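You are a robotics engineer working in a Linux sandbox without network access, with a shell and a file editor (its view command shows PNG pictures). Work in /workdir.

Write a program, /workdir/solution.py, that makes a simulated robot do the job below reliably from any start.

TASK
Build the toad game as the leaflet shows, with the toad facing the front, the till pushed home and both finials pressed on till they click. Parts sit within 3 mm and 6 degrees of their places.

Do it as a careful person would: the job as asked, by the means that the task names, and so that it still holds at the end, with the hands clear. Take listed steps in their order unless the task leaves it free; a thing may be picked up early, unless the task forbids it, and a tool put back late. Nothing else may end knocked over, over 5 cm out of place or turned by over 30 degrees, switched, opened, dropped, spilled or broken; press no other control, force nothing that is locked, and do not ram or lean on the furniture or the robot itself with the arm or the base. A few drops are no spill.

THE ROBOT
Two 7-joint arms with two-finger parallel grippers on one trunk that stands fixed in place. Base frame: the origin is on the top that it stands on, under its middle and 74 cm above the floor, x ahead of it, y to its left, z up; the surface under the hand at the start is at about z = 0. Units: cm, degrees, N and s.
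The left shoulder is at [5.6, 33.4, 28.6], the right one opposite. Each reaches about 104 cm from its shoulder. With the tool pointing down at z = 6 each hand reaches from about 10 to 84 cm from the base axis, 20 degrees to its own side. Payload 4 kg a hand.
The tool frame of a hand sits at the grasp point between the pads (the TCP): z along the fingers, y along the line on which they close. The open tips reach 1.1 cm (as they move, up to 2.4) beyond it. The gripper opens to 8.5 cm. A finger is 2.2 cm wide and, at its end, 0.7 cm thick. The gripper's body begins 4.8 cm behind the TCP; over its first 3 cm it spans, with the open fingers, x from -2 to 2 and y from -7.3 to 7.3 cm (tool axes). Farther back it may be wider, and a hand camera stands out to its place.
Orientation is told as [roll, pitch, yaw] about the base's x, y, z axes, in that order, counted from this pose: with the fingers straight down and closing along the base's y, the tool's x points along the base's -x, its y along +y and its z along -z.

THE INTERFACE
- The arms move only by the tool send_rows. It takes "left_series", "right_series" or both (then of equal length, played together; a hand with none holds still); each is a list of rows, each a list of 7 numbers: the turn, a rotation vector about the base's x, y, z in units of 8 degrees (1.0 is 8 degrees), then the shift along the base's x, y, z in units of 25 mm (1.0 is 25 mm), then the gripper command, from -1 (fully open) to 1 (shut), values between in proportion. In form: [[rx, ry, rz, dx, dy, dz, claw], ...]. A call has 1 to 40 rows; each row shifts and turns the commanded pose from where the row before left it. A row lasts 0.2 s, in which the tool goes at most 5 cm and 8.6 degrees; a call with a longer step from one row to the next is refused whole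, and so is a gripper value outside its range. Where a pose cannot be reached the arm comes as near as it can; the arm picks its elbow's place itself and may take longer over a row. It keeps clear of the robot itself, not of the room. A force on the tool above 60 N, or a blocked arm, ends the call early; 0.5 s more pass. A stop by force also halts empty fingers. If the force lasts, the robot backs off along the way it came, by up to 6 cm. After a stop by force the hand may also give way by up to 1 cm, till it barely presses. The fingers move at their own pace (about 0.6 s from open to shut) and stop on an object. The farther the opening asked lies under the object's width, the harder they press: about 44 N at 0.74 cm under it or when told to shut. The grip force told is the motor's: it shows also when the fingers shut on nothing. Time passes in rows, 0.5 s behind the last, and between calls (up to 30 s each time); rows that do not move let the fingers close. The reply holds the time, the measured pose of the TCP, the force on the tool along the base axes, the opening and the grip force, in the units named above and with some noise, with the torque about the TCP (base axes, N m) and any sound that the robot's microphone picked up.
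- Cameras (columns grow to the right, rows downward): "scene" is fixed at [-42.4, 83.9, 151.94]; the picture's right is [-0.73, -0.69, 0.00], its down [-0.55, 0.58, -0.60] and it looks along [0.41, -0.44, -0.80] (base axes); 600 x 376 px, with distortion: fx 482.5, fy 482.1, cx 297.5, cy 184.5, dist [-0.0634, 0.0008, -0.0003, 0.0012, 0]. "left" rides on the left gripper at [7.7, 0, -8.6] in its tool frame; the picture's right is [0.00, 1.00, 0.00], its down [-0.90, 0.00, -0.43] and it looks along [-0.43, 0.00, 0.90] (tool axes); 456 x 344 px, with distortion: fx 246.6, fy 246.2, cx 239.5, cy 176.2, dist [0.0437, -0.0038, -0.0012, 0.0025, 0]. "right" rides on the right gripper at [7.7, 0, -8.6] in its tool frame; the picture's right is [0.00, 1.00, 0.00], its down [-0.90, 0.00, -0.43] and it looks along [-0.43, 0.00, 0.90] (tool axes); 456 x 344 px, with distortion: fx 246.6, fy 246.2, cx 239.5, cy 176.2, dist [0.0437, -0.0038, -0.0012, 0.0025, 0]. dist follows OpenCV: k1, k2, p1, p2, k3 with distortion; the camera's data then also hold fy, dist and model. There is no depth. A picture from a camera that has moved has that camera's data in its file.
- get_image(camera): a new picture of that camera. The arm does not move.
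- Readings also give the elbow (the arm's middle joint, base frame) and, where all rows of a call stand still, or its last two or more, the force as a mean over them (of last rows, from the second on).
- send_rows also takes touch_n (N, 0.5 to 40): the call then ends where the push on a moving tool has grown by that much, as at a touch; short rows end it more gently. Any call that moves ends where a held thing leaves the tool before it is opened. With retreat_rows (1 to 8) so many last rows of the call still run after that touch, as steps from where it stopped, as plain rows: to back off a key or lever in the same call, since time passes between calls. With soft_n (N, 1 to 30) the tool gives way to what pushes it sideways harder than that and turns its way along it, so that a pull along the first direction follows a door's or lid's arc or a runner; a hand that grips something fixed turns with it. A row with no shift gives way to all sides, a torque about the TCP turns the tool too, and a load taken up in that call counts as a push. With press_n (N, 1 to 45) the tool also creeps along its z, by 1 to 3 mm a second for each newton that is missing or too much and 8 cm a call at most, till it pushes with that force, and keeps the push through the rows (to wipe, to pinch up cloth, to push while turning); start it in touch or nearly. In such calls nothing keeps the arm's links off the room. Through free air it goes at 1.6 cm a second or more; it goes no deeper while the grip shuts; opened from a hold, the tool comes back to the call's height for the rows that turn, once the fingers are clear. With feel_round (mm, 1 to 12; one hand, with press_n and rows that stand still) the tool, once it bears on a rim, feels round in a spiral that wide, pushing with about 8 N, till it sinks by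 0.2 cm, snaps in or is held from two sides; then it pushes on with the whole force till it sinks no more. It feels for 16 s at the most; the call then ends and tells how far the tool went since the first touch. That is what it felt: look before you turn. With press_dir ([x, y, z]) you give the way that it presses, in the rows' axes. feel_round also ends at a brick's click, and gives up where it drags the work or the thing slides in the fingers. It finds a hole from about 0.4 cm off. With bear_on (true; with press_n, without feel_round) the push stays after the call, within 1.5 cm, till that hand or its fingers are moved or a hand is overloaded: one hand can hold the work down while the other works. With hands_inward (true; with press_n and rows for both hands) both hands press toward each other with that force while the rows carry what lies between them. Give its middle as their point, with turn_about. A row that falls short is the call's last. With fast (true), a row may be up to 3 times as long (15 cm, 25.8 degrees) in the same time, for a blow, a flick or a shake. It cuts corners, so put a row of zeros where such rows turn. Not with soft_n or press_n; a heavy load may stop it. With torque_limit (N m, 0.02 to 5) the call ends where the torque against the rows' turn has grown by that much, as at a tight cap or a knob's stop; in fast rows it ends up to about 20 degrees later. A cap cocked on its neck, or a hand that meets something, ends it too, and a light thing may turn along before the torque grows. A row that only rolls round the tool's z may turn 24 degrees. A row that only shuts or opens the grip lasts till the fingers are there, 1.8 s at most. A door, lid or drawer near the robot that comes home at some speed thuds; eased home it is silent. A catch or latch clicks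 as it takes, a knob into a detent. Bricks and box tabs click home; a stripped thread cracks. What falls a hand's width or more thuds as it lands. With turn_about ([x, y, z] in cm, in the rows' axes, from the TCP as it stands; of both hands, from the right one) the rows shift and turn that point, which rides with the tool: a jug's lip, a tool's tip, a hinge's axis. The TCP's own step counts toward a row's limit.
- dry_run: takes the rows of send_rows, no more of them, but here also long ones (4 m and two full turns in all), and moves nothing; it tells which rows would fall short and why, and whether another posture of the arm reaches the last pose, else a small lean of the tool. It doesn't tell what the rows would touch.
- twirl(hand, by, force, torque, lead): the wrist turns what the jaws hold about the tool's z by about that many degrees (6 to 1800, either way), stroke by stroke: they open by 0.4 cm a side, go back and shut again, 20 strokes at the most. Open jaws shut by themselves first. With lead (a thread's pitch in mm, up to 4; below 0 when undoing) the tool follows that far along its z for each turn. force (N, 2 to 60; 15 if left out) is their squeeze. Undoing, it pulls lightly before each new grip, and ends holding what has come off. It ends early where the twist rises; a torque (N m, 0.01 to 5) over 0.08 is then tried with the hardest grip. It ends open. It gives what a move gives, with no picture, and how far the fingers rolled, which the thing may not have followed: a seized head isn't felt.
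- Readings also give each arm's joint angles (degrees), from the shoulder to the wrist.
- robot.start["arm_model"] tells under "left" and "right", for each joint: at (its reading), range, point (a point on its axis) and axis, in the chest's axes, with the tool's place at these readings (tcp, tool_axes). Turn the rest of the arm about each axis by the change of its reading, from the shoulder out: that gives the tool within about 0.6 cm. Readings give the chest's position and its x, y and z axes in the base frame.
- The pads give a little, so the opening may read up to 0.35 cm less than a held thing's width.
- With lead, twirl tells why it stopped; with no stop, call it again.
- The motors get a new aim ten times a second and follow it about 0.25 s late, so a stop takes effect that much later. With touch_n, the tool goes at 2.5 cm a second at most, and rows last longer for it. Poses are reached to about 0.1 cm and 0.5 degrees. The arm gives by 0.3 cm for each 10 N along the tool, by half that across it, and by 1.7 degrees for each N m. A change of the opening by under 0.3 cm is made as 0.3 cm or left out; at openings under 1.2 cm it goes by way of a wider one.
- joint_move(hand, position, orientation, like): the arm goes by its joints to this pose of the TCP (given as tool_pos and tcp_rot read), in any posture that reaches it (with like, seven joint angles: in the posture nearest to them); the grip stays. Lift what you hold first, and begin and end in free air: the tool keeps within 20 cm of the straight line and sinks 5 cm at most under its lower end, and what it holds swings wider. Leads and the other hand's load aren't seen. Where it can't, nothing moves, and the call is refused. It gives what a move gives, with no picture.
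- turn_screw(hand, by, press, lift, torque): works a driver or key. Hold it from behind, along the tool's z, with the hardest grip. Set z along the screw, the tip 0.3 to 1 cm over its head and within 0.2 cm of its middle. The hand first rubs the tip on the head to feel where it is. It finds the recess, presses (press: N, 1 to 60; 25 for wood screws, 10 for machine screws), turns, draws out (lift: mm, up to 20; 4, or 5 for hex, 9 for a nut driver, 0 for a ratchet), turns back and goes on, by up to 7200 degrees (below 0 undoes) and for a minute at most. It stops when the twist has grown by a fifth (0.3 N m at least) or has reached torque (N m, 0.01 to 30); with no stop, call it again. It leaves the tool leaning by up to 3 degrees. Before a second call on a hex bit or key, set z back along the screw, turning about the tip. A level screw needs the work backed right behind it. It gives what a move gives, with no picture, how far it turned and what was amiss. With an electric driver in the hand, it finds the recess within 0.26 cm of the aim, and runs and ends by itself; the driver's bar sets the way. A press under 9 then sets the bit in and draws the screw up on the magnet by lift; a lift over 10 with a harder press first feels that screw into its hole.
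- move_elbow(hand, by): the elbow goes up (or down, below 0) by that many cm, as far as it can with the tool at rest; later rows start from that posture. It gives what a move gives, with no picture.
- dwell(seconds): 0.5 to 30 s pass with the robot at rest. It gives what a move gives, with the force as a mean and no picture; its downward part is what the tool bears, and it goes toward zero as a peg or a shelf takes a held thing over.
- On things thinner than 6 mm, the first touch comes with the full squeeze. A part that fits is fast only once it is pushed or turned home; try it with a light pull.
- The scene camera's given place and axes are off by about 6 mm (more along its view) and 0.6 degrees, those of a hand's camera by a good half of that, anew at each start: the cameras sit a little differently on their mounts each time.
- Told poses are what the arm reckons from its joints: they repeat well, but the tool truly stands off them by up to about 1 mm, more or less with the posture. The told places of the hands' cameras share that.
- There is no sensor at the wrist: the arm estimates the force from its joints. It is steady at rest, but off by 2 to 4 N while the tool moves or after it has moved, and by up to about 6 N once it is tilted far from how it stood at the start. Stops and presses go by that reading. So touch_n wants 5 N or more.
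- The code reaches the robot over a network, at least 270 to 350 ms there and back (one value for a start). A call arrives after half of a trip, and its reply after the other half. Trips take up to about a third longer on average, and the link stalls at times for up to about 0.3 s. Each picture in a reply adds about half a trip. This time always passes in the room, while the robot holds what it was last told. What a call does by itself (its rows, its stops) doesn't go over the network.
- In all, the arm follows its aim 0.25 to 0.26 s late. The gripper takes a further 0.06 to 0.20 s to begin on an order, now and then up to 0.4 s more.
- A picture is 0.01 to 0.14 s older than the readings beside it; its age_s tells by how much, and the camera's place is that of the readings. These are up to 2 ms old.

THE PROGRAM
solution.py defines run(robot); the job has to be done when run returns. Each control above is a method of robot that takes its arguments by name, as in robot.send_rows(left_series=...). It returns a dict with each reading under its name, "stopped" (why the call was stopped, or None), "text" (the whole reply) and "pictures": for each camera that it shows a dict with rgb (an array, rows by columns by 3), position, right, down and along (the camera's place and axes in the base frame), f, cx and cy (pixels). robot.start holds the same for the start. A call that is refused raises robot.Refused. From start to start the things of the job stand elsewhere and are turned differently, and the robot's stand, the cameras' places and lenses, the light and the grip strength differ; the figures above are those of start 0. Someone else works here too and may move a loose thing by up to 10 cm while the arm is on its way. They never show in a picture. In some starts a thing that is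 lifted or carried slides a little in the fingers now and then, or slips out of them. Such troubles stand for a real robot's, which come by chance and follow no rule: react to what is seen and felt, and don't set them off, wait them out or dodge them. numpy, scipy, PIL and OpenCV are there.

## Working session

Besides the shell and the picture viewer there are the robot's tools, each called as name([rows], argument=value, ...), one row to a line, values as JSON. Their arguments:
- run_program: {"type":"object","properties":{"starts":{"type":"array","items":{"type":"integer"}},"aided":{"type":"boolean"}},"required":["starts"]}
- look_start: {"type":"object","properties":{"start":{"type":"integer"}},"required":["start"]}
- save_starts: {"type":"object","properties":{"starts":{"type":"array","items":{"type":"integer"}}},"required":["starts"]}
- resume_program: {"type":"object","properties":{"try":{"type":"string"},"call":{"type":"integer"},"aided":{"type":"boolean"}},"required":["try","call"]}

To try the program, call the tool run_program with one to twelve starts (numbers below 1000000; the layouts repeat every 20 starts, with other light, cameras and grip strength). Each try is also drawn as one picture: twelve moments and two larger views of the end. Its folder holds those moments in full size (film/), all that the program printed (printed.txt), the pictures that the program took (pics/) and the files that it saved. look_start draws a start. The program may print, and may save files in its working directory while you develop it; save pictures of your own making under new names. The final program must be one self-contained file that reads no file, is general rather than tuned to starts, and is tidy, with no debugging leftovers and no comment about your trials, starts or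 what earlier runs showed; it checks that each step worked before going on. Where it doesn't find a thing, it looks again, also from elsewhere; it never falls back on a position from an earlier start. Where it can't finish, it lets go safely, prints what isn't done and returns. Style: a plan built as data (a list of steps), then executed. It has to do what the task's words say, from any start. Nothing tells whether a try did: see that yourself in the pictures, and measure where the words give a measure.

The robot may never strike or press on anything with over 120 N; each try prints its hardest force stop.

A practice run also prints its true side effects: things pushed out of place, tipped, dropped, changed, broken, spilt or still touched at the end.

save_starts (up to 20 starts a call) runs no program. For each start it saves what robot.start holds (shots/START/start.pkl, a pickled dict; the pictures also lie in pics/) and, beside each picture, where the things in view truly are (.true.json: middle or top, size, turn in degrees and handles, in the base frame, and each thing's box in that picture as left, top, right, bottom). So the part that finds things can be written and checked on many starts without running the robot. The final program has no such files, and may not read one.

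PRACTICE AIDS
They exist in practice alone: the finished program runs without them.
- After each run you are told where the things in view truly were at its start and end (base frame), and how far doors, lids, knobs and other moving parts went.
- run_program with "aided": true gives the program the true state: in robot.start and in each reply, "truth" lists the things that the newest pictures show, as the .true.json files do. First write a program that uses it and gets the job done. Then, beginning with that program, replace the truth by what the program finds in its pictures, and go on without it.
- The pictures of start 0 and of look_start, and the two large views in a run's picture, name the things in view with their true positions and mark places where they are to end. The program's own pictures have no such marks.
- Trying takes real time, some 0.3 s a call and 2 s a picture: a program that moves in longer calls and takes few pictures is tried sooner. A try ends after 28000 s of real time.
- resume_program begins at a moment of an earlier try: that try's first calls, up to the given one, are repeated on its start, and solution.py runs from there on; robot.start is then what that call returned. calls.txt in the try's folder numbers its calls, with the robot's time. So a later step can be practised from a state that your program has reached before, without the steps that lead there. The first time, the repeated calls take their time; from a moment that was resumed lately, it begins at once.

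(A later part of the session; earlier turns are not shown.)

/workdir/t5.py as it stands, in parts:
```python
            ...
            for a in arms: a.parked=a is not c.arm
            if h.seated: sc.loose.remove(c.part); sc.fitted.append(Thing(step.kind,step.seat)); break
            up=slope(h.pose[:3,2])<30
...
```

```bash
cd /workdir && cat src/k_kin.py src/l_arm.py src/m_plan.py
```

```text
# ---------------------------------------------------------------------------
# Arm kinematics
# ---------------------------------------------------------------------------

class Chain:
    """The joints of one arm, used to choose postures well inside their ranges."""

    REST = np.array([0.0, 20, -30, 90, 0, 70, 0])
    PULL = np.array([0.02, 0.1, 1.0, 0.0, 0.1, 0.05, 0.0])
    MARGIN = np.array([15.0, 15, 15, 5, 15, 8, 14])

    def __init__(self, model, chest):
        self.zero = np.array(model["at"])
        self.low, self.high = np.array(model["range"]).T
        self.points = apply(chest, model["point"])
        self.axes = unit(np.array(model["axis"]) @ chest[:3, :3].T)
        tool = shift(model["tcp"])
        tool[:3, :3] = Rotation.from_matrix(np.array(model["tool_axes"]).T).as_matrix()
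        self.tool = chest @ tool

    def forward(self, angles):
        """Tool pose, and a point and an axis for each joint."""
        motion, points, axes = np.eye(4), [], []
        for point, axis, angle in zip(self.points, self.axes, angles - self.zero):
            points.append(apply(motion, point))
            axes.append(motion[:3, :3] @ axis)
            step = turn(axis, angle)
            step[:3, 3] = point - step[:3, :3] @ point
            motion = motion @ step
        return motion @ self.tool, np.array(points), np.array(axes)

    def follow(self, goal, angles, relax=False):
        """Angles near the given ones that come close to the goal, and whether they are a valid answer.

        With relax, the spare freedom moves the arm toward its rest posture.
        """
        low, high = self.low + self.MARGIN, self.high - self.MARGIN
        for _ in range(60):
            pose, points, axes = self.forward(angles)
            error = np.r_[goal[:3, 3] - pose[:3, 3], rotvec(goal @ inv(pose)) / 2]
            jacobian = np.c_[np.radians(np.cross(axes, pose[:3, 3] - points)), axes / 2].T
            excess = np.clip(angles, low, high) - angles
            pull = self.PULL * 1e-3 * relax
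            stiff = 0.05 * (excess != 0) * relax
            step = np.linalg.solve(30 * jacobian.T @ jacobian + np.diag(pull + stiff + 1e-3),
                                   30 * jacobian.T @ error + pull * (self.REST - angles) + stiff * excess)
            angles = angles + step * min(1, 25 / np.abs(step).max(initial=1e-9))
            if np.abs(step).max() < 0.3:
                break
        inside = np.all((angles > self.low + 1) & (angles < self.high - 1))
        return angles, inside and length(error) < 0.3

    def postures(self, goal):
        """Easy postures that reach the goal, the easiest first."""
        wrist = goal[:3, 3] - 31 * goal[:3, 2] - self.points[1]
        seed = self.REST.copy()
        seed[0] = self.zero[0]
        _, points, axes = self.forward(seed)
        seed[0] += axes[0, 2] * ((heading(wrist) - heading(points[5] - points[1]) + 180) % 360 - 180)
        pose, _, axes = self.forward(seed)
        roll = rotvec(align(goal[:3, 2], pose[:3, 2]) @ goal @ inv(pose)) @ axes[6]
        answers = [self.follow(goal, np.r_[seed[:6], last], relax=True)
                   for last in (roll - 360, roll, roll + 360) if abs(last) < 235]
        return sorted((angles for angles, valid in answers if valid), key=self.strain)

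    def strain(self, angles):
        room = np.minimum(angles - self.low, self.high - angles) / self.MARGIN
        straight_wrist = max(0, 1 - abs(angles[5]) / 20)
        return (self.PULL @ ((angles - self.REST) / 90) ** 2
                + np.sum(np.maximum(0, 1.3 - room) ** 2) + 2 * straight_wrist)


# ---------------------------------------------------------------------------
# One arm
# ---------------------------------------------------------------------------

OPEN, SHUT = 8.5, 0.0
TOUCH = 7       # the force that counts as a touch


class Setback(Exception):
    """Something didn't go as planned."""


def raised(pose, height):
    """The pose, lifted to at least this height."""
    return shift(0, 0, max(0, height - pose[2, 3])) @ pose


def between(start, goal, pace):
    """Poses that lead from one pose to another in steps of a row."""
    distance, angle = apart(start, goal)
    count = int(np.ceil(max(distance / pace, angle / 7.5, 1)))
    return [blend(start, goal, share) for share in np.arange(1, count + 1) / count]


class Arm:
    """Moves a hand and keeps its latest readings.

    `tool` is the measured pose and `sent` the pose that the arm has been told to hold.
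    A part in the hand is `part`, held by `grip`.
    """

    def __init__(self, robot, side):
        self.robot, self.side = robot, side
        self.outward = 1 if side == "left" else -1
        self.opening, self.part, self.grip, self.parked = OPEN, None, None, False
        self.read(robot.start)
        chest = shift(robot.start["chest position"])
        chest[:3, :3] = np.array(robot.start["chest axes"]).T
        self.chain = Chain(robot.start["arm_model"][side], chest)
        self.camera = Camera(robot.start["pictures"][side], self.tool)

    def read(self, reply, sent=None):
        self.tool = shift(reply[f"{self.side}_tool_pos"])
        self.tool[:3, :3] = Rotation.from_euler("xyz", reply[f"{self.side}_tcp_rot"], degrees=True).as_matrix()
        self.sent = self.tool = self.tool @ DOWN
        self.angles = np.array(reply[f"{self.side}_joint angles"])
        self.gap, self.force = reply[f"{self.side}_finger_gap"], np.array(reply[f"{self.side}_ft_force"])
        self.stopped = reply["stopped"]
        self.heard = " ".join(line for line in reply["text"].splitlines() if line.startswith("heard"))
        if sent is not None and not self.stopped and self.at(sent, 0.25, 0.7):
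            self.sent = shift((self.tool - sent)[:3, 3] / 2) @ sent
        if self.part:
            self.part.pose = self.tool @ inv(self.grip.tool)
            if self.gap < 0.25:
                name, self.part.lost, self.part = self.part.kind.name, True, None
                raise Setback(f"the {name} slipped out of the fingers")

    def look(self):
        return View(self.robot.get_image(camera=self.side)["pictures"][self.side], self.camera, self.gap)

    def at(self, pose, distance=0.5, angle=1.0):
        return np.all(np.less(apart(self.tool, pose), (distance, angle)))

    def fits(self, grip):
        """Whether the fingers stand as they do on a part that is so gripped."""
        return abs(self.gap - grip.width + 0.05) < 0.22

    def play(self, poses, **options):
        """Sends the hand through poses that lie a row apart. False if it was stopped or fell short."""
        for first in range(0, len(poses), 40):
            chunk = poses[first:first + 40]
            rows = [[*(rotvec(b @ inv(a)) / 8).tolist(), *((b - a)[:3, 3] / 2.5).tolist(), 1 - 2 * self.opening / OPEN]
                    for a, b in zip([self.sent] + chunk, chunk)]
            self.read(self.robot.send_rows(**{f"{self.side}_series": rows}, **options), chunk[-1])
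            if self.stopped or not self.at(chunk[-1], 2, 3):
                return False
        return True

    def glide(self, goal, pace=3.5, **options):
        return self.play(between(self.sent, goal, pace), **options)

    def go(self, goal, pace=3.5, **options):
        """Goes straight to a pose in free air."""
        if self.glide(goal, pace, **options) and not self.at(goal, 0.25) and length(self.force) < TOUCH + 2:
            self.glide(goal, pace, **options)
        if self.stopped or not self.at(goal):
            raise Setback(f"the {self.side} hand didn't get where it was sent")

    def move(self, offset, pace=3.5):
        self.go(shift(offset) @ self.sent, pace)

    def feel(self, goal, pace=0.4, touch=TOUCH):
        """Goes toward a pose till the hand meets something; a touch that gives way again doesn't count."""
        for _ in range(4):
            before = self.tool
            if self.glide(goal, pace, touch_n=touch) or self.at(before, 0.08):
                break

    def press(self, force, rows=3, **options):
        """Pushes along the tool, then lets the push off."""
        self.play([self.sent] * rows, press_n=force, **options)
        heard = self.heard
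        self.glide(self.sent @ shift(0, 0, -0.03 * force - 0.3), 1)
        return heard

    def close_in(self, goal):
        """Goes to a pose nearby as exactly as the arm can. It skips very small steps, hence the detours."""
        self.go(goal, 1.5)
        for _ in range(3):
            error = goal - self.tool
            if length(error[:2, 3]) > 0.06 or abs(error[2, 3]) > 0.1 or abs(rotvec(inv(goal) @ self.tool)[2]) > 0.15:
                self.play([shift(0, 0, 0.2) @ goal @ turn(Z, 0.7), goal])

    def set_fingers(self, opening):
        self.opening = min(opening, OPEN)
        self.play([self.sent])

    def swing(self, goal):
        """Poses that lead straight to the goal, rolling the way that ends in an easy posture; and that posture."""
        postures = self.chain.postures(goal)
        if not postures:
            raise Setback(f"a place is out of the {self.side} arm's reach")
        posture = min(postures, key=lambda angles: self.chain.strain(angles) + abs(angles[6] - self.angles[6]) / 300)
        unrolled = align(self.sent[:3, 2], goal[:3, 2]) @ self.sent
        unrolled[:3, 3] = goal[:3, 3]
        wanted = posture[6] - self.chain.follow(unrolled, self.angles)[0][6]
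        roll = rotvec(inv(unrolled) @ goal)[2]
        roll += 360 * np.round((wanted * self.chain.axes[6] @ self.chain.tool[:3, 2] - roll) / 360)
        distance, angle = apart(self.sent, unrolled)
        shares = np.linspace(0, 1, 2 + int(max(distance / (3.5 if self.part else 4.3), np.hypot(angle, roll) / 7.4)))
        return [blend(self.sent, unrolled, share) @ turn(Z, roll * share) for share in shares], posture

    def strain(self, tool):
        """How awkward a pose is for this arm."""
        postures = self.chain.postures(tool)
        return self.chain.strain(postures[0]) + max(0, -self.outward * tool[1, 3]) / 25 if postures else np.inf

    def cramped(self, posture):
        return self.chain.strain(self.angles) > self.chain.strain(posture) + 1.2

    def twisted(self):
        """Whether the shoulder is wound so far from rest that rows would soon meet a joint's limit."""
        return abs(self.angles[2] - Chain.REST[2]) > 95 or abs(self.angles[0]) > 135

    def rearrange(self, goal, posture):
        """Goes by the joints, to take up an easy posture."""
        orientation = Rotation.from_matrix((goal @ DOWN)[:3, :3]).as_euler("xyz", degrees=True)
        self.read(self.robot.joint_move(hand=self.side, position=goal[:3, 3].tolist(),
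                                        orientation=orientation.tolist(), like=posture.tolist()))


# ---------------------------------------------------------------------------
# Choosing grips and ways
# ---------------------------------------------------------------------------

# A way to take or leave a part: its pose, the fingers' opening there, and whether that is its seat.
Hold = namedtuple("Hold", "cost pose opening seated", defaults=[False])
Carry = namedtuple("Carry", "cost arm part grip source")
LIFTS = (0.4, 1.5, 3, 6, 10)
STEEPEST = 56       # the most that the hand leans
GAP = 0.35          # between a part and the cabinet when they are lined up


def cheapest(options):
    return min(filter(None, options), key=lambda option: option.cost, default=None)


def room(tools, gap, obstacles, enough=0.6):
    """How far the hand stays from the table and the obstacles at these poses; its body needs more."""
    least = enough
    for shape, margin in zip(gripper_shapes(round(gap, 1)), (0, 0.35)):
        bodies = [Body(shape, tool) for tool in tools]
        least = min(least, clearance(bodies, obstacles, enough + margin) - margin,
                    min(lowest(*body) for body in bodies) - margin)
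    return least


class Planner:
    """Finds how a part gets to its seat: straight, or set down and taken anew on the way.

    It remembers what it has worked out, so it serves for one state of the scene only.
    """

    def __init__(self, scene, arms, part, step, cabinet):
        self.arms, self.part, self.step, self.cabinet = arms, part, step, cabinet
        self.around = scene.bodies(part, scene.furnishing["cabinet"], *scene.fitted.values()) + [Body(STAND, SAME)]
        self.obstacles = self.around + [Body(shape, cabinet @ place) for shape, place in scene.game()]
        self.known = {}

    def remembered(self, work, *key):
        key = tuple(item.round(2).tobytes() if isinstance(item, np.ndarray) else item for item in key)
            self.known[key] = work()

    def hold(self, arm, pose, grip):
        """How the hand takes or leaves the part at this pose, from above; None if it can't."""
        tool = pose @ grip.tool
        lean = slope(-tool[:3, 2])
        if lean > STEEPEST or abs(tool[2, 1]) > 0.3 or room([tool], grip.width, self.obstacles) < 0.06:
            return None
        way = [shift(0, 0, lift) @ tool for lift in LIFTS]
        for play in 0.8, 0.5, 0.3, 0.15:
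            opening = min(grip.width + 2 * play, OPEN)
            free = room(way, opening, self.obstacles + [Body(self.part.shape, pose)])
            if free > min(0.5 * play, 0.25) and room([tool], opening, self.obstacles) > 0.04:
                cost = arm.strain(tool) + (lean / 40) ** 2 + 0.3 / free
                return Hold(cost, pose, opening) if cost < 12 else None
        return None

    def seating(self, arm, grip):
        """The best way to bring the part, so held, into its seat."""
        def option(seat):
            hold = self.hold(arm, self.cabinet @ seat, grip)
            if hold and self.part.shape is TILL:
                outside = self.cabinet @ shift(0, -self.step.gates[0] - GAP, 0) @ seat
                sweep = [Body(self.part.shape, blend(outside, hold.pose, share)) for share in (0, 0.25, 0.5)]
                before, free = self.hold(arm, outside, grip), clearance(sweep, self.around, 1)
                hold = before and free > 0.2 and hold._replace(cost=max(hold.cost, before.cost) + 0.3 / free)
            return hold and hold._replace(seated=True)

        return self.remembered(lambda: cheapest(option(self.step.seat @ twin) for twin in self.part.kind.twins),
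                               "seating", arm, grip.tool)

    def can_seat(self):
        return any(self.seating(arm, grip) for arm in self.arms for grip in self.part.kind.grips)

    @cached_property
    def spots(self):
        """Free places on the table, the roomy and near ones first."""
        places = np.array(list(itertools.product(range(20, 51, 5), range(-48, 49, 6), [0.0])))
        free = np.min([shape.distance(apply(inv(pose), places + 0.4 * Z)) for shape, pose in self.obstacles], 0)
        free -= min(self.part.shape.radius, 6)
        merit = np.minimum(free, 6) - 0.12 * length(places - self.part.middle) - 0.2 * np.abs(places[:, 0] - 39)
        chosen = []
        for index in np.argsort(-merit):
            if free[index] > 1 and all(length(places[index] - place) > 9 for place in chosen):
                chosen.append(places[index])
        return chosen[:4]

    def staging(self, arm, grip, carries):
        """Where to set down the part, so held, to get it to its seat in so many more carries."""
        kind = self.part.kind
        for rotation, _ in kind.rests:
            rest = resting(kind.shape, rotation)
            back = -(rest @ grip.tool)[:3, 2]
            rock = np.clip(slope(back) - 42, 0, kind.steady if slope(rest[:3, 2]) < 1 else 0)
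            rocked = shift(0, 0, 0.1) @ resting(kind.shape, turn(unit(np.cross(back, Z)), rock) @ rotation)
            for spot in self.spots if slope(back) - rock < STEEPEST else []:
                options = []
                for place in (shift(spot) @ turn(Z, angle) for angle in range(0, 360, 45)):
                    fits = clearance([Body(kind.shape, place @ rest)], self.obstacles, 1.1) > 1
                    hold = fits and self.hold(arm, place @ rocked, grip)
                    options += [(hold, place @ rest)] if hold else []
                for hold, landing in sorted(options, key=lambda option: option[0].cost):
                    if not carries or self.remembered(lambda: self.carry(landing, carries), "carry", landing, carries):
                        return hold
        return None

    def onward(self, arm, grip, carries):
        return self.seating(arm, grip) if carries == 1 else self.staging(arm, grip, carries - 1)

    def carry(self, pose, carries):
        """The first of so many carries that take the part from this pose to its seat, or None."""
        takings, best = [], None
        for arm, grip in itertools.product(self.arms, self.part.kind.grips):
            if arm.outward * pose[1, 3] > -15 and (carries > 1 or self.seating(arm, grip)):
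                hold = cheapest(self.hold(arm, pose @ twin, grip) for twin in self.part.kind.twins)
                takings += [Carry(hold.cost + grip.effort + arm.parked, arm, self.part, grip, hold)] if hold else []
        for taking in sorted(takings, key=lambda taking: taking.cost):
            if (not best or carries == 1) and (target := self.onward(taking.arm, taking.grip, carries)):
                best = cheapest([best, taking._replace(cost=taking.cost + target.cost)])
        return best
```

```bash
cd /workdir && cat src/n_job.py src/z_dev.py
```

```text
# ---------------------------------------------------------------------------
# The job
# ---------------------------------------------------------------------------

CLEAR_HEIGHT = 34   # a height at which the hand is over everything
AIRSPACE = Shape(1.5, green=[box((-11, 11), (-9, 9), (0, 16.5))])


def overhead(point, height, yaw):
    return shift(np.clip(point[0], 22, 52), point[1], height) @ turn(Z, yaw) @ DOWN


class Askew(Setback):
    """A part lies so in the fingers that it has to be set down and taken anew."""


class Workshop:
    """The two arms and what they know of the table: moving about and looking."""

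    def __init__(self, robot):
        self.robot, self.scene = robot, Scene()
        self.arms = self.right, self.left = Arm(robot, "right"), Arm(robot, "left")

    def crossing_height(self, arm, path):
        """The least height at which the hand and its part pass well over everything along a path."""
        if len(self.scene.furnishing) < len(FURNISHING):
            return CLEAR_HEIGHT - 8
        obstacles = self.scene.bodies(arm.part) + [Body(AIRSPACE, self.scene.cabinet)]
        load = [Body(shape, SAME) for shape in gripper_shapes(round(max(arm.gap, arm.opening), 1))]
        load += [Body(arm.part.shape, inv(arm.grip.tool))] if arm.part else []
        for height in range(8, CLEAR_HEIGHT, 2):
            movers = [Body(shape, raised(tool, height) @ place) for tool in path[::2] + path[-1:] for shape, place in load]
            if min(lowest(*body) for body in movers) > 3 and clearance(movers, obstacles, 2.1) > 2:
                return height
        return CLEAR_HEIGHT

    def transit(self, arm, goal):
        """Takes a hand straight up, across and straight down to a pose."""
        path, posture = arm.swing(goal)
        height = self.crossing_height(arm, path)
        path = [raised(pose, height) for pose in path]
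        easy = not arm.twisted()
        if easy:
            rise = between(arm.sent, path[0], 3.5) + path[:1] if path[0][2, 3] > arm.sent[2, 3] + 0.3 else []
            easy = arm.play(rise + path[1:]) and not arm.cramped(posture)
            if arm.stopped:
                raise Setback(f"the {arm.side} arm met something")
        if not easy:
            if arm.tool[2, 3] < CLEAR_HEIGHT - 2:
                arm.glide(raised(arm.sent, CLEAR_HEIGHT))
            arm.rearrange(raised(goal, CLEAR_HEIGHT), posture)
        if not arm.at(goal):
            arm.go(goal)

    def park(self, arm):
        if not arm.parked:
            poses = [overhead((33, 50 * arm.outward), 36, yaw) for yaw in range(0, 360, 45)]
            self.transit(arm, min(poses, key=lambda pose: arm.strain(pose) + apart(arm.tool, pose)[1] / 90))
            arm.parked = True

    def give_turn(self, arm):
        """Clears the table's airspace for one arm."""
        self.park(self.left if arm is self.right else self.right)
        arm.parked = False

    def view(self, arm, point, height, yaw):
        arm.opening = arm.opening if arm.part else OPEN
        self.transit(arm, overhead(point, height, yaw))
        return arm.look()

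    def looker(self, point):
        """The arm that is to look at a place."""
        near = [arm for arm in self.arms if arm.outward * point[1] > -15]
        arm = min(near, key=lambda arm: (arm.parked, -arm.outward * point[1]))
        self.give_turn(arm)
        return arm

    def survey(self):
        """Finds the furnishing, calibrates each hand's camera on the cabinet and finds the parts."""
        overviews = {self.right: self.view(self.right, (34, -22), 42, 0), self.left: self.view(self.left, (34, 28), 42, 0)}
        views = list(overviews.values())
        if not self.scene.find_furnishing(FURNISHING["cabinet"], views):
            self.find_cabinet()
        for arm, tray in (self.left, "rack"), (self.right, "board"):
            self.give_turn(arm)
            self.calibrate(arm, overviews[arm])
            for name in "board", "rack", "leaflet":
                self.scene.find_furnishing(FURNISHING[name], views)
            if tray in self.scene.furnishing:
                self.explore(self.scene.furnishing[tray].middle, [overviews[arm]])
        self.search()

    def calibrate(self, arm, overview):
        cabinet = self.scene.furnishing["cabinet"]
        for _ in range(3):
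            views = [overview] + [self.view(arm, cabinet.middle + 2 * turn(Z, yaw)[:3, 0], 26, yaw) for yaw in (-90, 180)]
            if calibrate(arm.camera, views, cabinet):
                return
            self.find_cabinet()
            self.give_turn(arm)
            overview = self.view(arm, cabinet.middle, 38, 0)
        raise Setback("the cabinet can't be measured")

    def find_cabinet(self):
        """Looks for the cabinet from higher up, from more and more places."""
        known, views = self.scene.furnishing.get("cabinet"), []
        for point in [known.middle if known else (32, 5), (32, 5), (32, -12), (32, 24)]:
            arm = self.looker(point)
            views += [self.view(arm, point, 38, yaw) for yaw in (-90, 180)]
            if self.scene.find_furnishing(FURNISHING["cabinet"], views):
                self.scene.refine(self.scene.furnishing["cabinet"], views)
                return
        raise Setback("the cabinet can't be found")

    def explore(self, point, earlier=()):
        """Looks at a place from two sides, forgets the parts that are gone from there and adds those not known."""
        arm, scene = self.looker(point), self.scene
        height = 25 + scene.ground(point) / 2
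        views = [self.view(arm, point, height, yaw) for yaw in ((180, 90) if arm is self.left else (180, -30))]
        scene.loose = [part for part in scene.loose if not part.lost and not scene.gone(part, views)]
        known = list(scene.loose)
        views += earlier
        scene.find_parts(views, point, 22)
        for part in scene.loose[len(known):]:
            scene.refine(part, views)
            while part.shape is BACK_WALL and not scene.find_sun(part, views) and len(views) < 6:
                yaw = heading(part.pose[:3, 1]) + 180 * len(views)
                views.append(self.view(arm, part.middle - 8 * turn(Z, yaw)[:3, 0], height, yaw))

    def search(self, wanted=None):
        """Looks for the parts that aren't where they were: there first, then all over the table."""
        places = [part.middle for part in self.scene.loose if part.lost]
        self.scene.loose = [part for part in self.scene.loose if not part.lost]
        start = places[0] if places else np.zeros(3)
        grid = [np.array((x, y, 0.0)) for x in (24, 44) for y in range(-44, 45, 22)]
        for point in places + sorted(grid, key=lambda point: length(point - start)):
            if self.scene.missing():
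                self.explore(point)

    def track_cabinet(self, view):
        cabinet = self.scene.furnishing["cabinet"]
        pose, found = settle(cabinet, [view], (0.3, 0.3, 0, 0, 0, 1.5), self.scene.bodies(cabinet), (7, 3, 1.5))
        if found.support < 0.35:
            cabinet.lost = True
            raise Setback("the cabinet isn't where it was")
        cabinet.pose = pose

    def track_part(self, arm, view, depth_known=False):
        """Measures how the part lies between the fingers, in which it may have slid or pivoted."""
        part, held, down = arm.part, inv(arm.grip.tool), -view.tool[2, :3]
        pads = (0, 0, fingertip(arm.grip.width) - 0.8)
        long = part.shape.radius > 5
        spreads = (0.15, 0.1, 0.01 if depth_known else 0.15, 0.3, 1.5 if long else 0.3, 0.6)

        def fit(start, reaches):
            found = measure(part.shape, [view], lambda values, view: view.tool @ about(pads, small_motion(values)) @ start,
                            spreads, self.scene.bodies(part), reaches)
            return found.support, about(pads, small_motion(found.values)) @ start

        slides = [0] if depth_known else [0, 0.4, 0.8] + [1.4, 2, 2.7] * long
        fits = [(fit(about(pads, shift(slide * down) @ turn(Y, pivot)) @ held, (5, 2.5)), 0.05 * slide + 0.005 * abs(pivot))
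                for slide, pivot in itertools.product(slides, [0] + [-4, 4, -9, 9, -15, 15] * long)]
        (_, rough), _ = max(fits, key=lambda fit: fit[0][0] - fit[1])
        support, held = fit(rough, (2.5, 1.5))
        if support < 0.25 or not arm.fits(arm.grip):
            raise Askew(f"the {part.kind.name} has shifted in the fingers")
        arm.grip, part.pose = arm.grip._replace(tool=inv(held)), view.tool @ held
# ======================= DEV ONLY =======================
import pickle, time, traceback, sys
DEV = dict(n=0, truth=[], clock=0, calls=0, text='')
LOG = open('log.txt', 'w', buffering=1)
class Budget(BaseException): pass
def fmt(v, d=2): return '[' + ' '.join(f'{x:.{d}f}' for x in np.ravel(v)) + ']'
def caller(k=2):
    f = sys._getframe(k); names = []
    while f and len(names) < 2:
        if f.f_code.co_name not in ('play', 'glide', 'go', 'move', 'wrapped', '<listcomp>', '<lambda>', 'dev_play', 'dev_look', 'dev_measure', 'settle', 'fit'): names.append(f.f_code.co_name)
        f = f.f_back
    return '<'.join(names)
def log(*a): _print(f"{DEV['clock']:.0f}#{DEV['calls']}", *a, file=LOG)
_print = print
def print(*a): log('SAY', *a); _print(f"{DEV['clock']:.0f}", *a)
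class Spy:
    def __init__(s, r): s.r = r; s.start = r.start; s.Refused = r.Refused; DEV['keys'] = set(r.start); DEV['t0'] = r.start['clock']
    def __getattr__(s, n):
        def f(**k):
            DEV['calls'] += 1
            if DEV['clock'] - DEV['t0'] > MAX_CLOCK or DEV['n'] > MAX_LOOKS: raise Budget()
            d = getattr(s.r, n)(**k); DEV['clock'] = d.get('clock', DEV['clock']); DEV['reply'] = d; DEV['text'] = d.get('text', '')
            if n == 'get_image': DEV['truth'] = d.get('truth', [])
            if n == 'joint_move': log('JOINT_MOVE', k['hand'], fmt(k['position'], 0), fmt(k['like'], 0))
            return d
        return f
MAX_CLOCK, MAX_LOOKS = 1100, 130
_play, _look, _measure, _run = Arm.play, Arm.look, measure, run
def dev_play(s, poses, **o):
    try: ok = _play(s, poses, **o)
    finally:
        extra = [l[:160] for l in DEV['text'].split('\n') if l.split(':')[0] not in DEV['keys'] and 'joints allow' not in l and 'mean force' not in l and 'changed by as much' not in l and l.strip()]
        log(s.side[0], caller(), len(poses), *[f'{k}={v}' for k, v in o.items() if k != 'touch_n'], fmt(s.tool[:3, 3]), 'e', fmt((poses[-1] - s.tool)[:3, 3]), f'{apart(s.tool, poses[-1])[1]:.1f}', 'F', fmt(s.force, 0), 'g', s.gap,
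            *(['q', fmt(s.angles, 0)] if 'transit' in caller() else []), 'TOUCH' if s.stopped and 'changed by' in s.stopped else '', *extra)
    return ok
def truth_of(s):
    t = [t for t in DEV['truth'] if s.part and s.part.kind.name in t['name'].replace('toad game', '')]
    if not t: return ''
    t = min(t, key=lambda t: length(s.part.middle - t['centre']))
    return f"true-est {fmt(s.tool[:3, :3].T @ (t['centre'] - s.part.middle))} tilt {t['tilt']}/{slope(s.part.pose[:3, 2]):.1f} yaw {t['yaw']}/{heading(s.part.pose[:3, 0]):.1f}"
def dev_look(s):
    v = _look(s); DEV['n'] += 1; v.number = DEV['n']; p = DEV['reply']['pictures'][s.side]; B = DEV['builder']
    pickle.dump(dict(picture=p, side=s.side, gap=s.gap, mount=s.camera.mount, error=s.camera.error, cream=s.camera.cream, truth=DEV['truth'], where=caller(), calls=DEV['calls'],
                     things=[(t.kind.name, t.pose) for t in [*B.scene.furnishing.values(), *B.scene.loose]], fitted=[(n, t.kind.name, t.seat) for n, t in B.scene.fitted.items()],
                     held=s.part and (s.part.kind.name, s.grip.tool, s.grip.width)), open(f"v{DEV['n']:03d}.pkl", 'wb'))
    log('LOOK', DEV['n'], s.side[0], caller(), truth_of(s))
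    return v
def dev_measure(shape, views, *a, **k):
    f = _measure(shape, views, *a, **k); DEV['found'] = f
    name = [n for n, kind in {**FURNISHING, **KINDS}.items() if kind.shape is shape][0]
    if 'track_part' not in caller(): log('   measure', name, caller(), fmt(f.values[:12] if len(f.values) > 6 else f.values[f.doubts > 0]), f'sup {f.support:.2f}')
    return f
Arm.play, Arm.look, measure = dev_play, dev_look, dev_measure
def wrap(cls, name, say):
    old = getattr(cls, name)
    def wrapped(s, *a, **k):
        t = time.process_time(); r = old(s, *a, **k); m = say(s, a, r)
        if m is not None: log('  ', name, m, f'({time.process_time() - t:.1f}s)' if time.process_time() - t > 1 else '')
        return r
    setattr(cls, name, wrapped)
_track = Workshop.track_part
def dev_track(s, arm, *a, **k):
    g = arm.grip.tool; t = time.process_time()
    try: _track(s, arm, *a, **k)
    finally:
        m = arm.part.shape.middle
        log('   held', arm.part.kind.name, 'moved', fmt(apply(inv(arm.grip.tool), m) - apply(inv(g), m)), fmt(rotvec(inv(arm.grip.tool) @ g), 1), f"sup {DEV['found'].support:.2f}", truth_of(arm), f'({time.process_time() - t:.1f}s)')
Workshop.track_part = dev_track
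wrap(Builder, 'install', lambda s, a, r: f'======== {a[0].name} {r}')
wrap(Builder, 'short_by', lambda s, a, r: f'{r.mean():.2f} {r.min():.2f} {r.max():.2f}')
wrap(Scene, 'gone', lambda s, a, r: f'{a[0].kind.name} {r} {fmt(s.agreement(*a)[1:3])}' if r or s.agreement(*a).share < .4 and s.agreement(*a).seen > .5 else None)
wrap(Scene, 'find_parts', lambda s, a, r: ' '.join(f'{p.kind.name}{fmt(p.middle, 1)}/{slope(p.pose[:3, 2]):.0f}' for p in s.loose))
wrap(Scene, 'find_furnishing', lambda s, a, r: f'{a[0].name} {r and fmt(s.furnishing[a[0].name].middle, 1)}')
_init = Workshop.__init__
def dev_init(s, robot): DEV['builder'] = s; _init(s, robot)
Workshop.__init__ = dev_init
def run(robot):
    try: _run(Spy(robot))
    except BaseException: print(traceback.format_exc()[-900:])
    log('END')
```

```bash
cd /workdir && cat src/o_build.py; cat dev.py ed.py t7.py
```

```text
class Builder(Workshop):
    """Carries out the steps of the plan."""

    def planner(self, part, step, cabinet=None):
        return Planner(self.scene, self.arms, part, step, self.scene.cabinet if cabinet is None else cabinet)

    @property
    def holder(self):
        return next((arm for arm in self.arms if arm.part), None)

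    def install(self, step):
        """Gets a part into its seat, in spite of some setbacks; False if it won't go."""
        for _ in range(8):
            try:
                self.regain()
                try:
                    if self.deliver(self.holder or self.fetch(step), step):
                        return True
                except Askew as setback:
                    print(f"{step.name}: {setback}")
                    self.set_aside(self.holder, step)
            except (Setback, self.robot.Refused) as setback:
                print(f"{step.name}: {setback}")
        return False

    def regain(self):
        """Finds again what has been moved or has fallen."""
        if self.scene.furnishing["cabinet"].lost:
            self.find_cabinet()
        if any(part.lost for part in self.scene.loose):
            self.search()

    # Taking and leaving parts

    def fetch(self, step):
        """Picks up a part for a step; gives the arm that holds it."""
        planners = [self.planner(part, step) for part in self.scene.loose if part.kind is step.kind]
        if not planners:
            self.search()
            raise Setback("the part wasn't in sight")
        if not planners[0].can_seat():
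            self.make_room(planners[0].part, step)
            raise Setback("the cabinet had to be moved")
        for carries in 1, 2, 3:
            if carry := cheapest(planner.carry(planner.part.pose, carries) for planner in planners):
                self.pick_up(carry)
                return carry.arm
        raise Setback("the part can't be reached")

    def pick_up(self, carry):
        arm, part, grip = carry.arm, carry.part, carry.grip
        part.pose = carry.source.pose
        self.give_turn(arm)
        arm.opening = OPEN
        self.transit(arm, shift(0, 0, 8) @ part.pose @ grip.tool)
        self.confirm(part, arm.look())
        tool = part.pose @ grip.tool
        tips = lowest(gripper_shapes(round(carry.source.opening, 1))[0], tool)
        above = min(apply(part.pose, part.shape.corners)[:, 2].max() - tips + 0.6, 8)
        arm.set_fingers(carry.source.opening)
        arm.close_in(shift(0, 0, above) @ tool)
        arm.feel(tool, 0.5, TOUCH + 1)
        if arm.at(tool, 0.25):
            arm.set_fingers(SHUT)
        closed = arm.tool
        if arm.fits(grip):
            arm.move(2.5 * Z, 0.7)
            if not arm.fits(grip):
                arm.feel(closed)
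        if not arm.fits(grip):
            part.lost = True
            arm.set_fingers(carry.source.opening)
            arm.move(8 * Z)
            raise Setback(f"the fingers didn't get hold of the {part.kind.name}")
        arm.part, arm.grip = part, grip._replace(tool=grip.tool @ shift(apply(inv(tool), closed[:3, 3]) * (1, 0, 1)))
        arm.move(5 * Z, 1.5)
        self.track_part(arm, arm.look())

    def confirm(self, part, view):
        """Measures a part from close by, and makes sure that it and its neighbours haven't been moved."""
        before = part.pose
        for other in self.scene.loose:
            other.lost = length(other.middle - part.middle) < 16 and self.scene.gone(other, [view])
        support = self.scene.refine(part, [view])
        part.lost |= support < 0.2 or apart(before, part.pose)[0] > 0.6
        if any(other.lost for other in self.scene.loose):
            raise Setback("a part has been moved")

    def deliver(self, arm, step):
        """Takes the part in a hand on toward its seat; True once it is in."""
        part, planner = arm.part, self.planner(arm.part, step)
        target = next(filter(None, (planner.onward(arm, arm.grip, carries) for carries in (1, 2, 3))), None)
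        if not target:
            raise Askew(f"the {part.kind.name} can't be brought on as it is held")
        if not target.seated:
            self.set_down(arm, target)
            return False
        insert, secure = {"set in": (self.set_in, None), "slide down": (self.slide_down, None),
                          "press on": (self.set_in, self.press_on), "push home": (self.slide_in, self.push_home)}[step.action]
        seat = inv(self.scene.cabinet) @ target.pose
        self.give_turn(arm)
        insert(arm, step, seat)
        self.release(arm, target.opening)
        self.scene.loose.remove(part)
        self.scene.fitted[step.name] = Fitted(part.kind, seat, self.scene.furnishing["cabinet"])
        if secure:
            secure(arm, self.scene.fitted[step.name])
        arm.move(3 * Z, 0.8)
        arm.go(raised(arm.sent, 24))
        arm.set_fingers(OPEN)
        self.inspect([arm.look()])
        return step.name in self.scene.fitted

    def inspect(self, views):
        """Strikes from the fitted parts those that the views don't show in their seats."""
        for view in views:
            self.track_cabinet(view)
        for name, part in list(self.scene.fitted.items()):
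            if self.scene.gone(part, views):
                del self.scene.fitted[name]
                self.scene.loose.append(Thing(part.kind, part.pose))
                self.scene.loose[-1].lost = True

    def release(self, arm, opening):
        arm.part = None
        arm.set_fingers(opening)

    def set_aside(self, arm, step):
        target = self.planner(arm.part, step).staging(arm, arm.grip, 0)
        if not target:
            raise Setback("there is no place to set the part down")
        self.set_down(arm, target)

    def set_down(self, arm, target):
        part, tool = arm.part, target.pose @ arm.grip.tool
        self.give_turn(arm)
        self.transit(arm, shift(0, 0, 4) @ tool)
        arm.feel(shift(0, 0, -0.8) @ tool)
        self.release(arm, target.opening)
        part.lost = True
        arm.move(7 * Z, 1.5)

    # Bringing parts into their seats

    def aim(self, arm, seat, offset):
        """The tool's pose that puts the part in its seat, but for an offset in the cabinet's frame."""
        return self.scene.cabinet @ shift(offset) @ seat @ arm.grip.tool

    def sight(self, arm, depth_known=False):
        view = arm.look()
        self.track_cabinet(view)
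        self.track_part(arm, view, depth_known)

    def short_by(self, arm, seat, back=Z):
        """How far each corner of the part in the hand still is from its seat, along a direction of the cabinet."""
        part = inv(self.scene.cabinet) @ arm.tool @ inv(arm.grip.tool)
        return (apply(part, arm.part.shape.corners) - apply(seat, arm.part.shape.corners)) @ back

    def set_in(self, arm, step, seat):
        """Lowers a small part into its socket or onto its pin."""
        gate = step.gates[0]
        self.transit(arm, self.aim(arm, seat, max(gate + 2, 18.5 - seat[2, 3]) * Z))
        self.sight(arm)
        for _ in range(3):
            arm.go(self.aim(arm, seat, (gate + 1.2) * Z + step.beside))
            arm.feel(self.aim(arm, seat, -0.3 * Z + step.beside))
            slid = self.short_by(arm, seat).mean() - gate
            if -0.4 < slid < 1:
                arm.grip = arm.grip._replace(tool=arm.grip.tool @ shift(slid * arm.tool[2, :3]))
            arm.move(GAP * Z)
            self.sight(arm, depth_known=-0.4 < slid < 1)
            arm.close_in(self.aim(arm, seat, (gate + GAP) * Z))
            arm.feel(self.aim(arm, seat, -0.4 * Z))
            if self.short_by(arm, seat).mean() > gate - 0.18:
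                arm.press(10, feel_round=2)
                arm.feel(shift(0, 0, -gate - 1) @ arm.sent)
            if self.short_by(arm, seat).mean() < gate - 0.18:
                return
            arm.move(1.2 * Z, 1)
            self.sight(arm)
        raise Askew(f"the {step.name} won't go in")

    def slide_down(self, arm, step, seat):
        """Threads a wall's ends into their grooves and slides it down to the deck."""
        self.transit(arm, self.aim(arm, seat, (step.gates[0] + 3.5) * Z))
        self.sight(arm)
        for gate in step.gates:
            for dither in DITHERS:
                arm.feel(self.aim(arm, seat, (gate + 1) * Z), 0.5)
                self.sight(arm)
                arm.close_in(self.aim(arm, seat @ dither, (gate + GAP) * Z))
                arm.feel(self.aim(arm, seat @ dither, (gate - 0.8) * Z))
                self.sight(arm)
                if self.short_by(arm, seat).max() < gate - 0.3:
                    break
                arm.move((gate + 1 - self.short_by(arm, seat).min()) * Z, 0.7)
            else:
                raise Askew(f"the {step.name} won't enter its grooves")
        for _ in range(4):
            arm.feel(self.aim(arm, seat, -0.5 * Z), 0.5, TOUCH + 2)
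            self.sight(arm)
            left = self.short_by(arm, seat).mean()
            if left < 0.4:
                return
            arm.glide(self.aim(arm, seat, (left + 0.5) * Z), 0.4, touch_n=2 * TOUCH)
        raise Askew(f"the {step.name} sticks in its grooves")

    def slide_in(self, arm, step, seat):
        """Lines the till up before its opening and slides it in."""
        outside = -(step.gates[0] + GAP) * Y
        self.transit(arm, self.aim(arm, seat, outside + 14 * Z))
        self.sight(arm)
        arm.go(self.aim(arm, seat, outside + 2 * Z))
        arm.feel(self.aim(arm, seat, outside))
        for _ in range(3):
            self.sight(arm)
            arm.close_in(self.aim(arm, seat, outside))
            arm.glide(self.aim(arm, seat, outside + 1.3 * Y), 0.2, touch_n=5)
            self.sight(arm)
            if self.short_by(arm, seat, -Y).mean() < step.gates[0] - 0.4:
                arm.feel(self.aim(arm, seat, 0 * Y))
                self.sight(arm)
                if self.short_by(arm, seat, -Y).mean() < 1.5:
                    return
            arm.go(self.aim(arm, seat, outside), 0.5)
        raise Askew("the till won't go in")

    def press_on(self, arm, finial):
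        """Presses on a finial's ball with the shut fingers till it clicks."""
        top = apply(finial.pose, (0, 0, FINIAL.high[2])) + fingertip(SHUT) * Z
        pressing = shift(top - arm.sent[:3, 3]) @ arm.sent
        arm.go(shift(0, 0, 1.3) @ pressing, 1)
        arm.set_fingers(SHUT)
        for force in 25, 45:
            arm.feel(shift(0, 0, -0.4) @ pressing)
            heard = arm.press(force, 6)
            arm.go(shift(0, 0, 1) @ pressing, 1)
            if "snap" in heard or "click" in heard:
                break
        arm.feel(shift(0, 0, -0.4) @ pressing)

    def push_home(self, arm, till):
        inward = self.scene.cabinet[:3, 1]
        arm.move(-2.2 * inward, 0.8)
        arm.set_fingers(SHUT)
        for _ in range(5):
            arm.glide(shift(0.45 * inward) @ arm.sent, 0.15, touch_n=12)
        arm.move(-inward, 0.8)

    def make_room(self, till, step):
        """Pushes the cabinet back a little, if something stands in the till's way."""
        scene = self.scene
        for distance in np.arange(1, 4.6, 0.5):
            planner = self.planner(till, step, scene.cabinet @ shift(0, distance, 0))
            if clearance([Body(CABINET, planner.cabinet)], planner.around, 1) > 0.3 and planner.can_seat():
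                break
        else:
            raise Setback("there is no room at the seat")
        pushers = [(arm, scene.cabinet @ shift(0, -10.1, 4.7 + fingertip(OPEN)) @ turn(Z, yaw) @ DOWN)
                   for arm in self.arms for yaw in (-90, 90)]
        arm, tool = min(pushers, key=lambda pusher: pusher[0].strain(pusher[1]) + pusher[0].parked
                        - 10 * room([shift(-0.8 * scene.cabinet[:3, 1]) @ pusher[1]], OPEN, planner.around))
        inward = scene.cabinet[:3, 1]
        self.give_turn(arm)
        arm.opening = OPEN
        self.transit(arm, shift(10 * Z - 0.8 * inward) @ tool)
        self.track_cabinet(arm.look())
        arm.go(shift(-0.8 * inward) @ tool, 0.5, touch_n=TOUCH + 3)
        arm.glide(shift((distance + 0.2) * inward) @ tool, 0.3, touch_n=25)
        arm.move(-0.8 * inward)
        arm.move(10 * Z)
        scene.furnishing["cabinet"].lost = True


DITHERS = [SAME, SAME, shift(0.07, 0, 0), shift(-0.07, 0, 0), turn(Z, 0.3), turn(Z, -0.3)]


def run(robot):
    builder = Builder(robot)
    builder.survey()
    for _ in range(len(PLAN) + 4):
        step = next((step for step in PLAN if step.name not in builder.scene.fitted), None)
        if not step or not builder.install(step):
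            break
    print("Not done:", [step.name for step in PLAN if step.name not in builder.scene.fitted])
    for arm in builder.arms:
        builder.park(arm)
import os,pickle,glob,json,sys,time
def load(*mods):
    for m in mods: exec(compile(open(f'/workdir/src/{m}.py').read(),m,'exec'),globals())
load('a_base','b_shape','c_models','c2_parts','d_view','e_scene','k_kin','l_arm','m_plan')
def pose_of(d,side):
    T=shift(d[side+'_tool_pos']); T[:3,:3]=Rotation.from_euler('xyz',d[side+'_tcp_rot'],degrees=True).as_matrix(); return T@DOWN
CAMS={}
def VW(run,n,cal=None):
    d=pickle.load(open(f'{run}/{n}.pkl','rb')); side,p=list(d['pictures'].items())[0]
    st=int(run.split('start')[-1])
    if (st,side) not in CAMS:
        f=f'{run}/start.pkl' if os.path.exists(f'{run}/start.pkl') else f'/workdir/shots/{st}/start.pkl'
        s0=pickle.load(open(f,'rb')); CAMS[st,side]=Camera(s0['pictures'][side],pose_of(s0,side))
    if cal is not None: CAMS[st,side].error=cal
    v=View(p,CAMS[st,side],d['last'][side+'_finger_gap'] if 'last' in d else 8.5)
    v.rgb=p['rgb']; v.name=n; v.side=side; return v
def contour(shape,pose,v,outer=False):
    e=shape.edges; eye=apply(inv(pose),v.pose[:3,3]); r=unit(eye-e.points)
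    a=(r*e.first).sum(1); b=(r*e.second).sum(1); k=np.flatnonzero(a*b<0)
    k=k[shape.entry(eye,e.points[k])[0]>1-.05/length(eye-e.points[k])]
    return k
def crop(v,bodies,centre,half,size=400,gain=.8):
    uv=v.project(np.array(centre,float)); h=half*246/apply(inv(v.pose),centre)[2]
    z=size/2/h; M=np.array([[z,0,size/2-z*uv[0]],[0,z,size/2-z*uv[1]]])
    im=cv2.warpAffine(v.rgb,M,(size,size),flags=cv2.INTER_CUBIC)[...,::-1]
    im=np.ascontiguousarray((255*np.clip(im/max(1,np.percentile(im,99.8)),0,1)**gain).astype(np.uint8))
    for sh,T in bodies:
        for p in v.project(apply(T,sh.edges.points[contour(sh,T,v)]))@M[:,:2].T+M[:,2]:
            cv2.circle(im,tuple(np.int32(p*8)),9,(255,40,0),-1,cv2.LINE_AA,3)
    cv2.putText(im,getattr(v,'name',''),(3,12),0,.45,(0,255,255),1); return im
def sheet(ims,out,cols=4):
    ims=list(ims)
    while len(ims)%cols: ims.append(ims[0]*0)
    cv2.imwrite(out,np.vstack([np.hstack(ims[i:i+cols]) for i in range(0,len(ims),cols)]))
SH={'toad game cabinet':CABINET,'back wall':BACK_WALL,'side wall':SIDE_WALL,'brass toad':TOAD,'brass mill':MILL,'brass bridge':BRIDGE,'score till':TILL,'brass finial':FINIAL,'toad game leaflet':LEAFLET,'brass parts board':BOARD}
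def truth_bodies(things):
    out=[]
    for t in things:
        n=t['name']; sh=SH.get(n,RACK); R=turn(Z,t['yaw']+(90 if 'rack' in n else 0))
        if 'finial' in n and t['tilt']>30: R=None
        if R is None: out.append((n,None,shift(t['centre']))); continue
        out.append((n,sh,shift(t['centre'])@R@shift(-sh.middle)))
    return out
def layout(s):
    th=[]
    for f in sorted(glob.glob(f'/workdir/shots/{s%20}/pics/*.true.json')):
        for t in json.load(open(f))['things']:
            if not any(u['name']==t['name'] and u['centre']==t['centre'] for u in th): th.append(t)
    return th
COL=dict(table=(40,60,110),wood=(120,170,220),brass=(0,255,255),cream=(220,255,220),green=(0,170,0),red=(60,0,255),paper=(255,200,200))
def classes(v):
    return np.uint8(np.clip(sum(v.chance[c][...,None]*np.array(k) for c,k in COL.items())*(.5+.5*v.open[...,None]),0,255))
class Fake:
    def __init__(s,st): s.start=pickle.load(open(f'/workdir/shots/{st}/start.pkl','rb'))
def true_scene(s):
    sc=Scene()
    for t in layout(s):
        n=t['name']; R=turn(Z,t['yaw']+(90 if 'rack' in n else 0))
        k=[k for k in [*FURNISHING.values(),*KINDS.values()] if k.name in n.replace('toad game','').replace('wall board','')][0]
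        if 'finial' in n and t['tilt']>30: R=turn(Z,t['yaw']+90)@turn(X,t['tilt'])
        T=shift(t['centre'])@R@shift(-k.shape.middle)
        if 'finial' in n and t['tilt']>30: T=shift(0,0,(0.8 if t['centre'][2]>1.6 else 0)-lowest(k.shape,T))@T
        if k.name in FURNISHING: sc.furnishing[k.name]=Thing(k,T)
        else: sc.loose.append(Thing(k,T))
    return sc

ALLK={**FURNISHING,**KINDS}
def PV(run,n):
    d=pickle.load(open(f'/workdir/runs/{run}/v{n:03d}.pkl','rb'))
    c=Camera.__new__(Camera); c.mount,c.error,c.cream=d['mount'],d['error'],d['cream']
    v=View(d['picture'],c,d['gap']); v.rgb=d['picture']['rgb']; v.name=str(n); v.d=d
    sc=Scene()
    for k,T in d['things']:
        if k in FURNISHING: sc.furnishing[k]=Thing(ALLK[k],T)
        else: sc.loose.append(Thing(ALLK[k],T))
    sc.fitted={(f[0] if len(f)>2 else i):Fitted(ALLK[f[-2]],f[-1],sc.furnishing['cabinet']) for i,f in enumerate(d['fitted'])}
    v.scene=sc; return v
def full(v,bodies=None,z=1.5,gain=.8):
    im=cv2.resize(v.rgb,None,fx=z,fy=z,interpolation=cv2.INTER_CUBIC)[...,::-1]
    im=np.ascontiguousarray((255*np.clip(im/max(1,np.percentile(im,99.8)),0,1)**gain).astype(np.uint8))
    for sh,T in (v.scene.bodies() if bodies is None else bodies):
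        P=apply(T,sh.edges.points[contour(sh,T,v)]); P=P[(P-v.eye)@v.pose[:3,2]>1]
        for p in (v.project(P)+.5)*z-.5:
            cv2.circle(im,tuple(np.int32(p*8)),9,(255,40,0),-1,cv2.LINE_AA,3)
    cv2.putText(im,v.name,(3,14),0,.55,(0,255,255),1); return im
def edit(p,*pairs):
    p='/workdir/src/'+p+'.py'; s=open(p).read()
    for a,b in pairs:
        if isinstance(a,tuple):
            i=s.index(a[0]); j=s.index(a[1],i) if a[1] else len(s); s=s[:i]+b+s[j:]
        else:
            assert s.count(a)==1,(p,a,s.count(a)); s=s.replace(a,b)
    open(p,'w').write(s)
from dev import *
run=sys.argv[1]; ns=eval(sys.argv[2])
sheet([full(PV(run,n),None if len(sys.argv)<4 else []) for n in ns],'tmp/a.png',2)
```

```bash
cd /workdir && sed -i "s/sc.fitted.append(Thing(step.kind,step.seat))/sc.fitted[step.name]=Fitted(step.kind,step.seat,sc.furnishing['cabinet'])/" t5.py && (python t5.py "range(0,10)" > tmp/p1.txt 2>&1 & python t5.py "range(10,20)" > tmp/p2.txt 2>&1; wait; cat tmp/p1.txt tmp/p2.txt)
```

```text
0 7s til:r2.8
1 5s til:r2.5
2 6s fin:r4.2/36>45 @[ 35. -30.] | til:r4.0
3 6s fin:r5.4/36>45 @[ 40. -36.] | til:r1.5
4 5s til:r2.3/15>15 @[ 34. -47.] | til:r2.8
5 5s til:r2.5/15>15 @[ 29. -43.] | til:r3.7
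6 6s bri:r3.6 o0.6 | SHIFT 3.0 | til:r2.3/15>15 @[ 34. -47.] | til:r2.7
7 5s fin:r4.7/36>45 o1.0 @[ 40. -43.] | til:r2.3/15>15 @[ 34. -47.] | til:r2.4
8 4s til:r2.3/15>15 @[ 34. -47.] | til:r1.9
9 10s fin:r5.1/29>45 @[ 35. -42.] | fin:r4.4/1>1 o1.0 @[ 34. -41.] | fin:r4.1/36>45 @[ 35. -42.] | til:r2.3/15>15 @[ 29. -47.] | til:r2.7
10 7s til:r2.3/15>15 @[ 39. -47.] | til:r2.1
11 5s til:r2.3/15>15 @[ 34. -47.] | til:r2.0
12 9s fin:r5.6/36>45 @[ 35. -49.] | fin:r6.4/28>53 @[ 35. -49.] | SHIFT 4.0 | til:r2.3/15>15 @[ 29. -47.] | til:r4.2
13 5s til:r2.3/15>15 @[ 34. -47.] | til:r1.6
14 5s til:r2.5/15>15 @[ 30. -32.] | til:r3.4
15 4s right finial:NONE | til:r2.4/15>15 @[ 29. -47.] | til:r2.7
16 5s til:r2.3/15>15 @[ 34. -47.] | til:r2.3
17 4s til:r2.3/15>15 @[ 34. -47.] | til:r1.6
18 6s fin:r3.5 o0.6 | til:r2.2
19 8s fin:r5.1/36>45 @[ 40. -49.] | fin:r4.5/36>45 @[ 40. -12.] | til:r2.3/15>15 @[49.  1.] | til:r1.6
```

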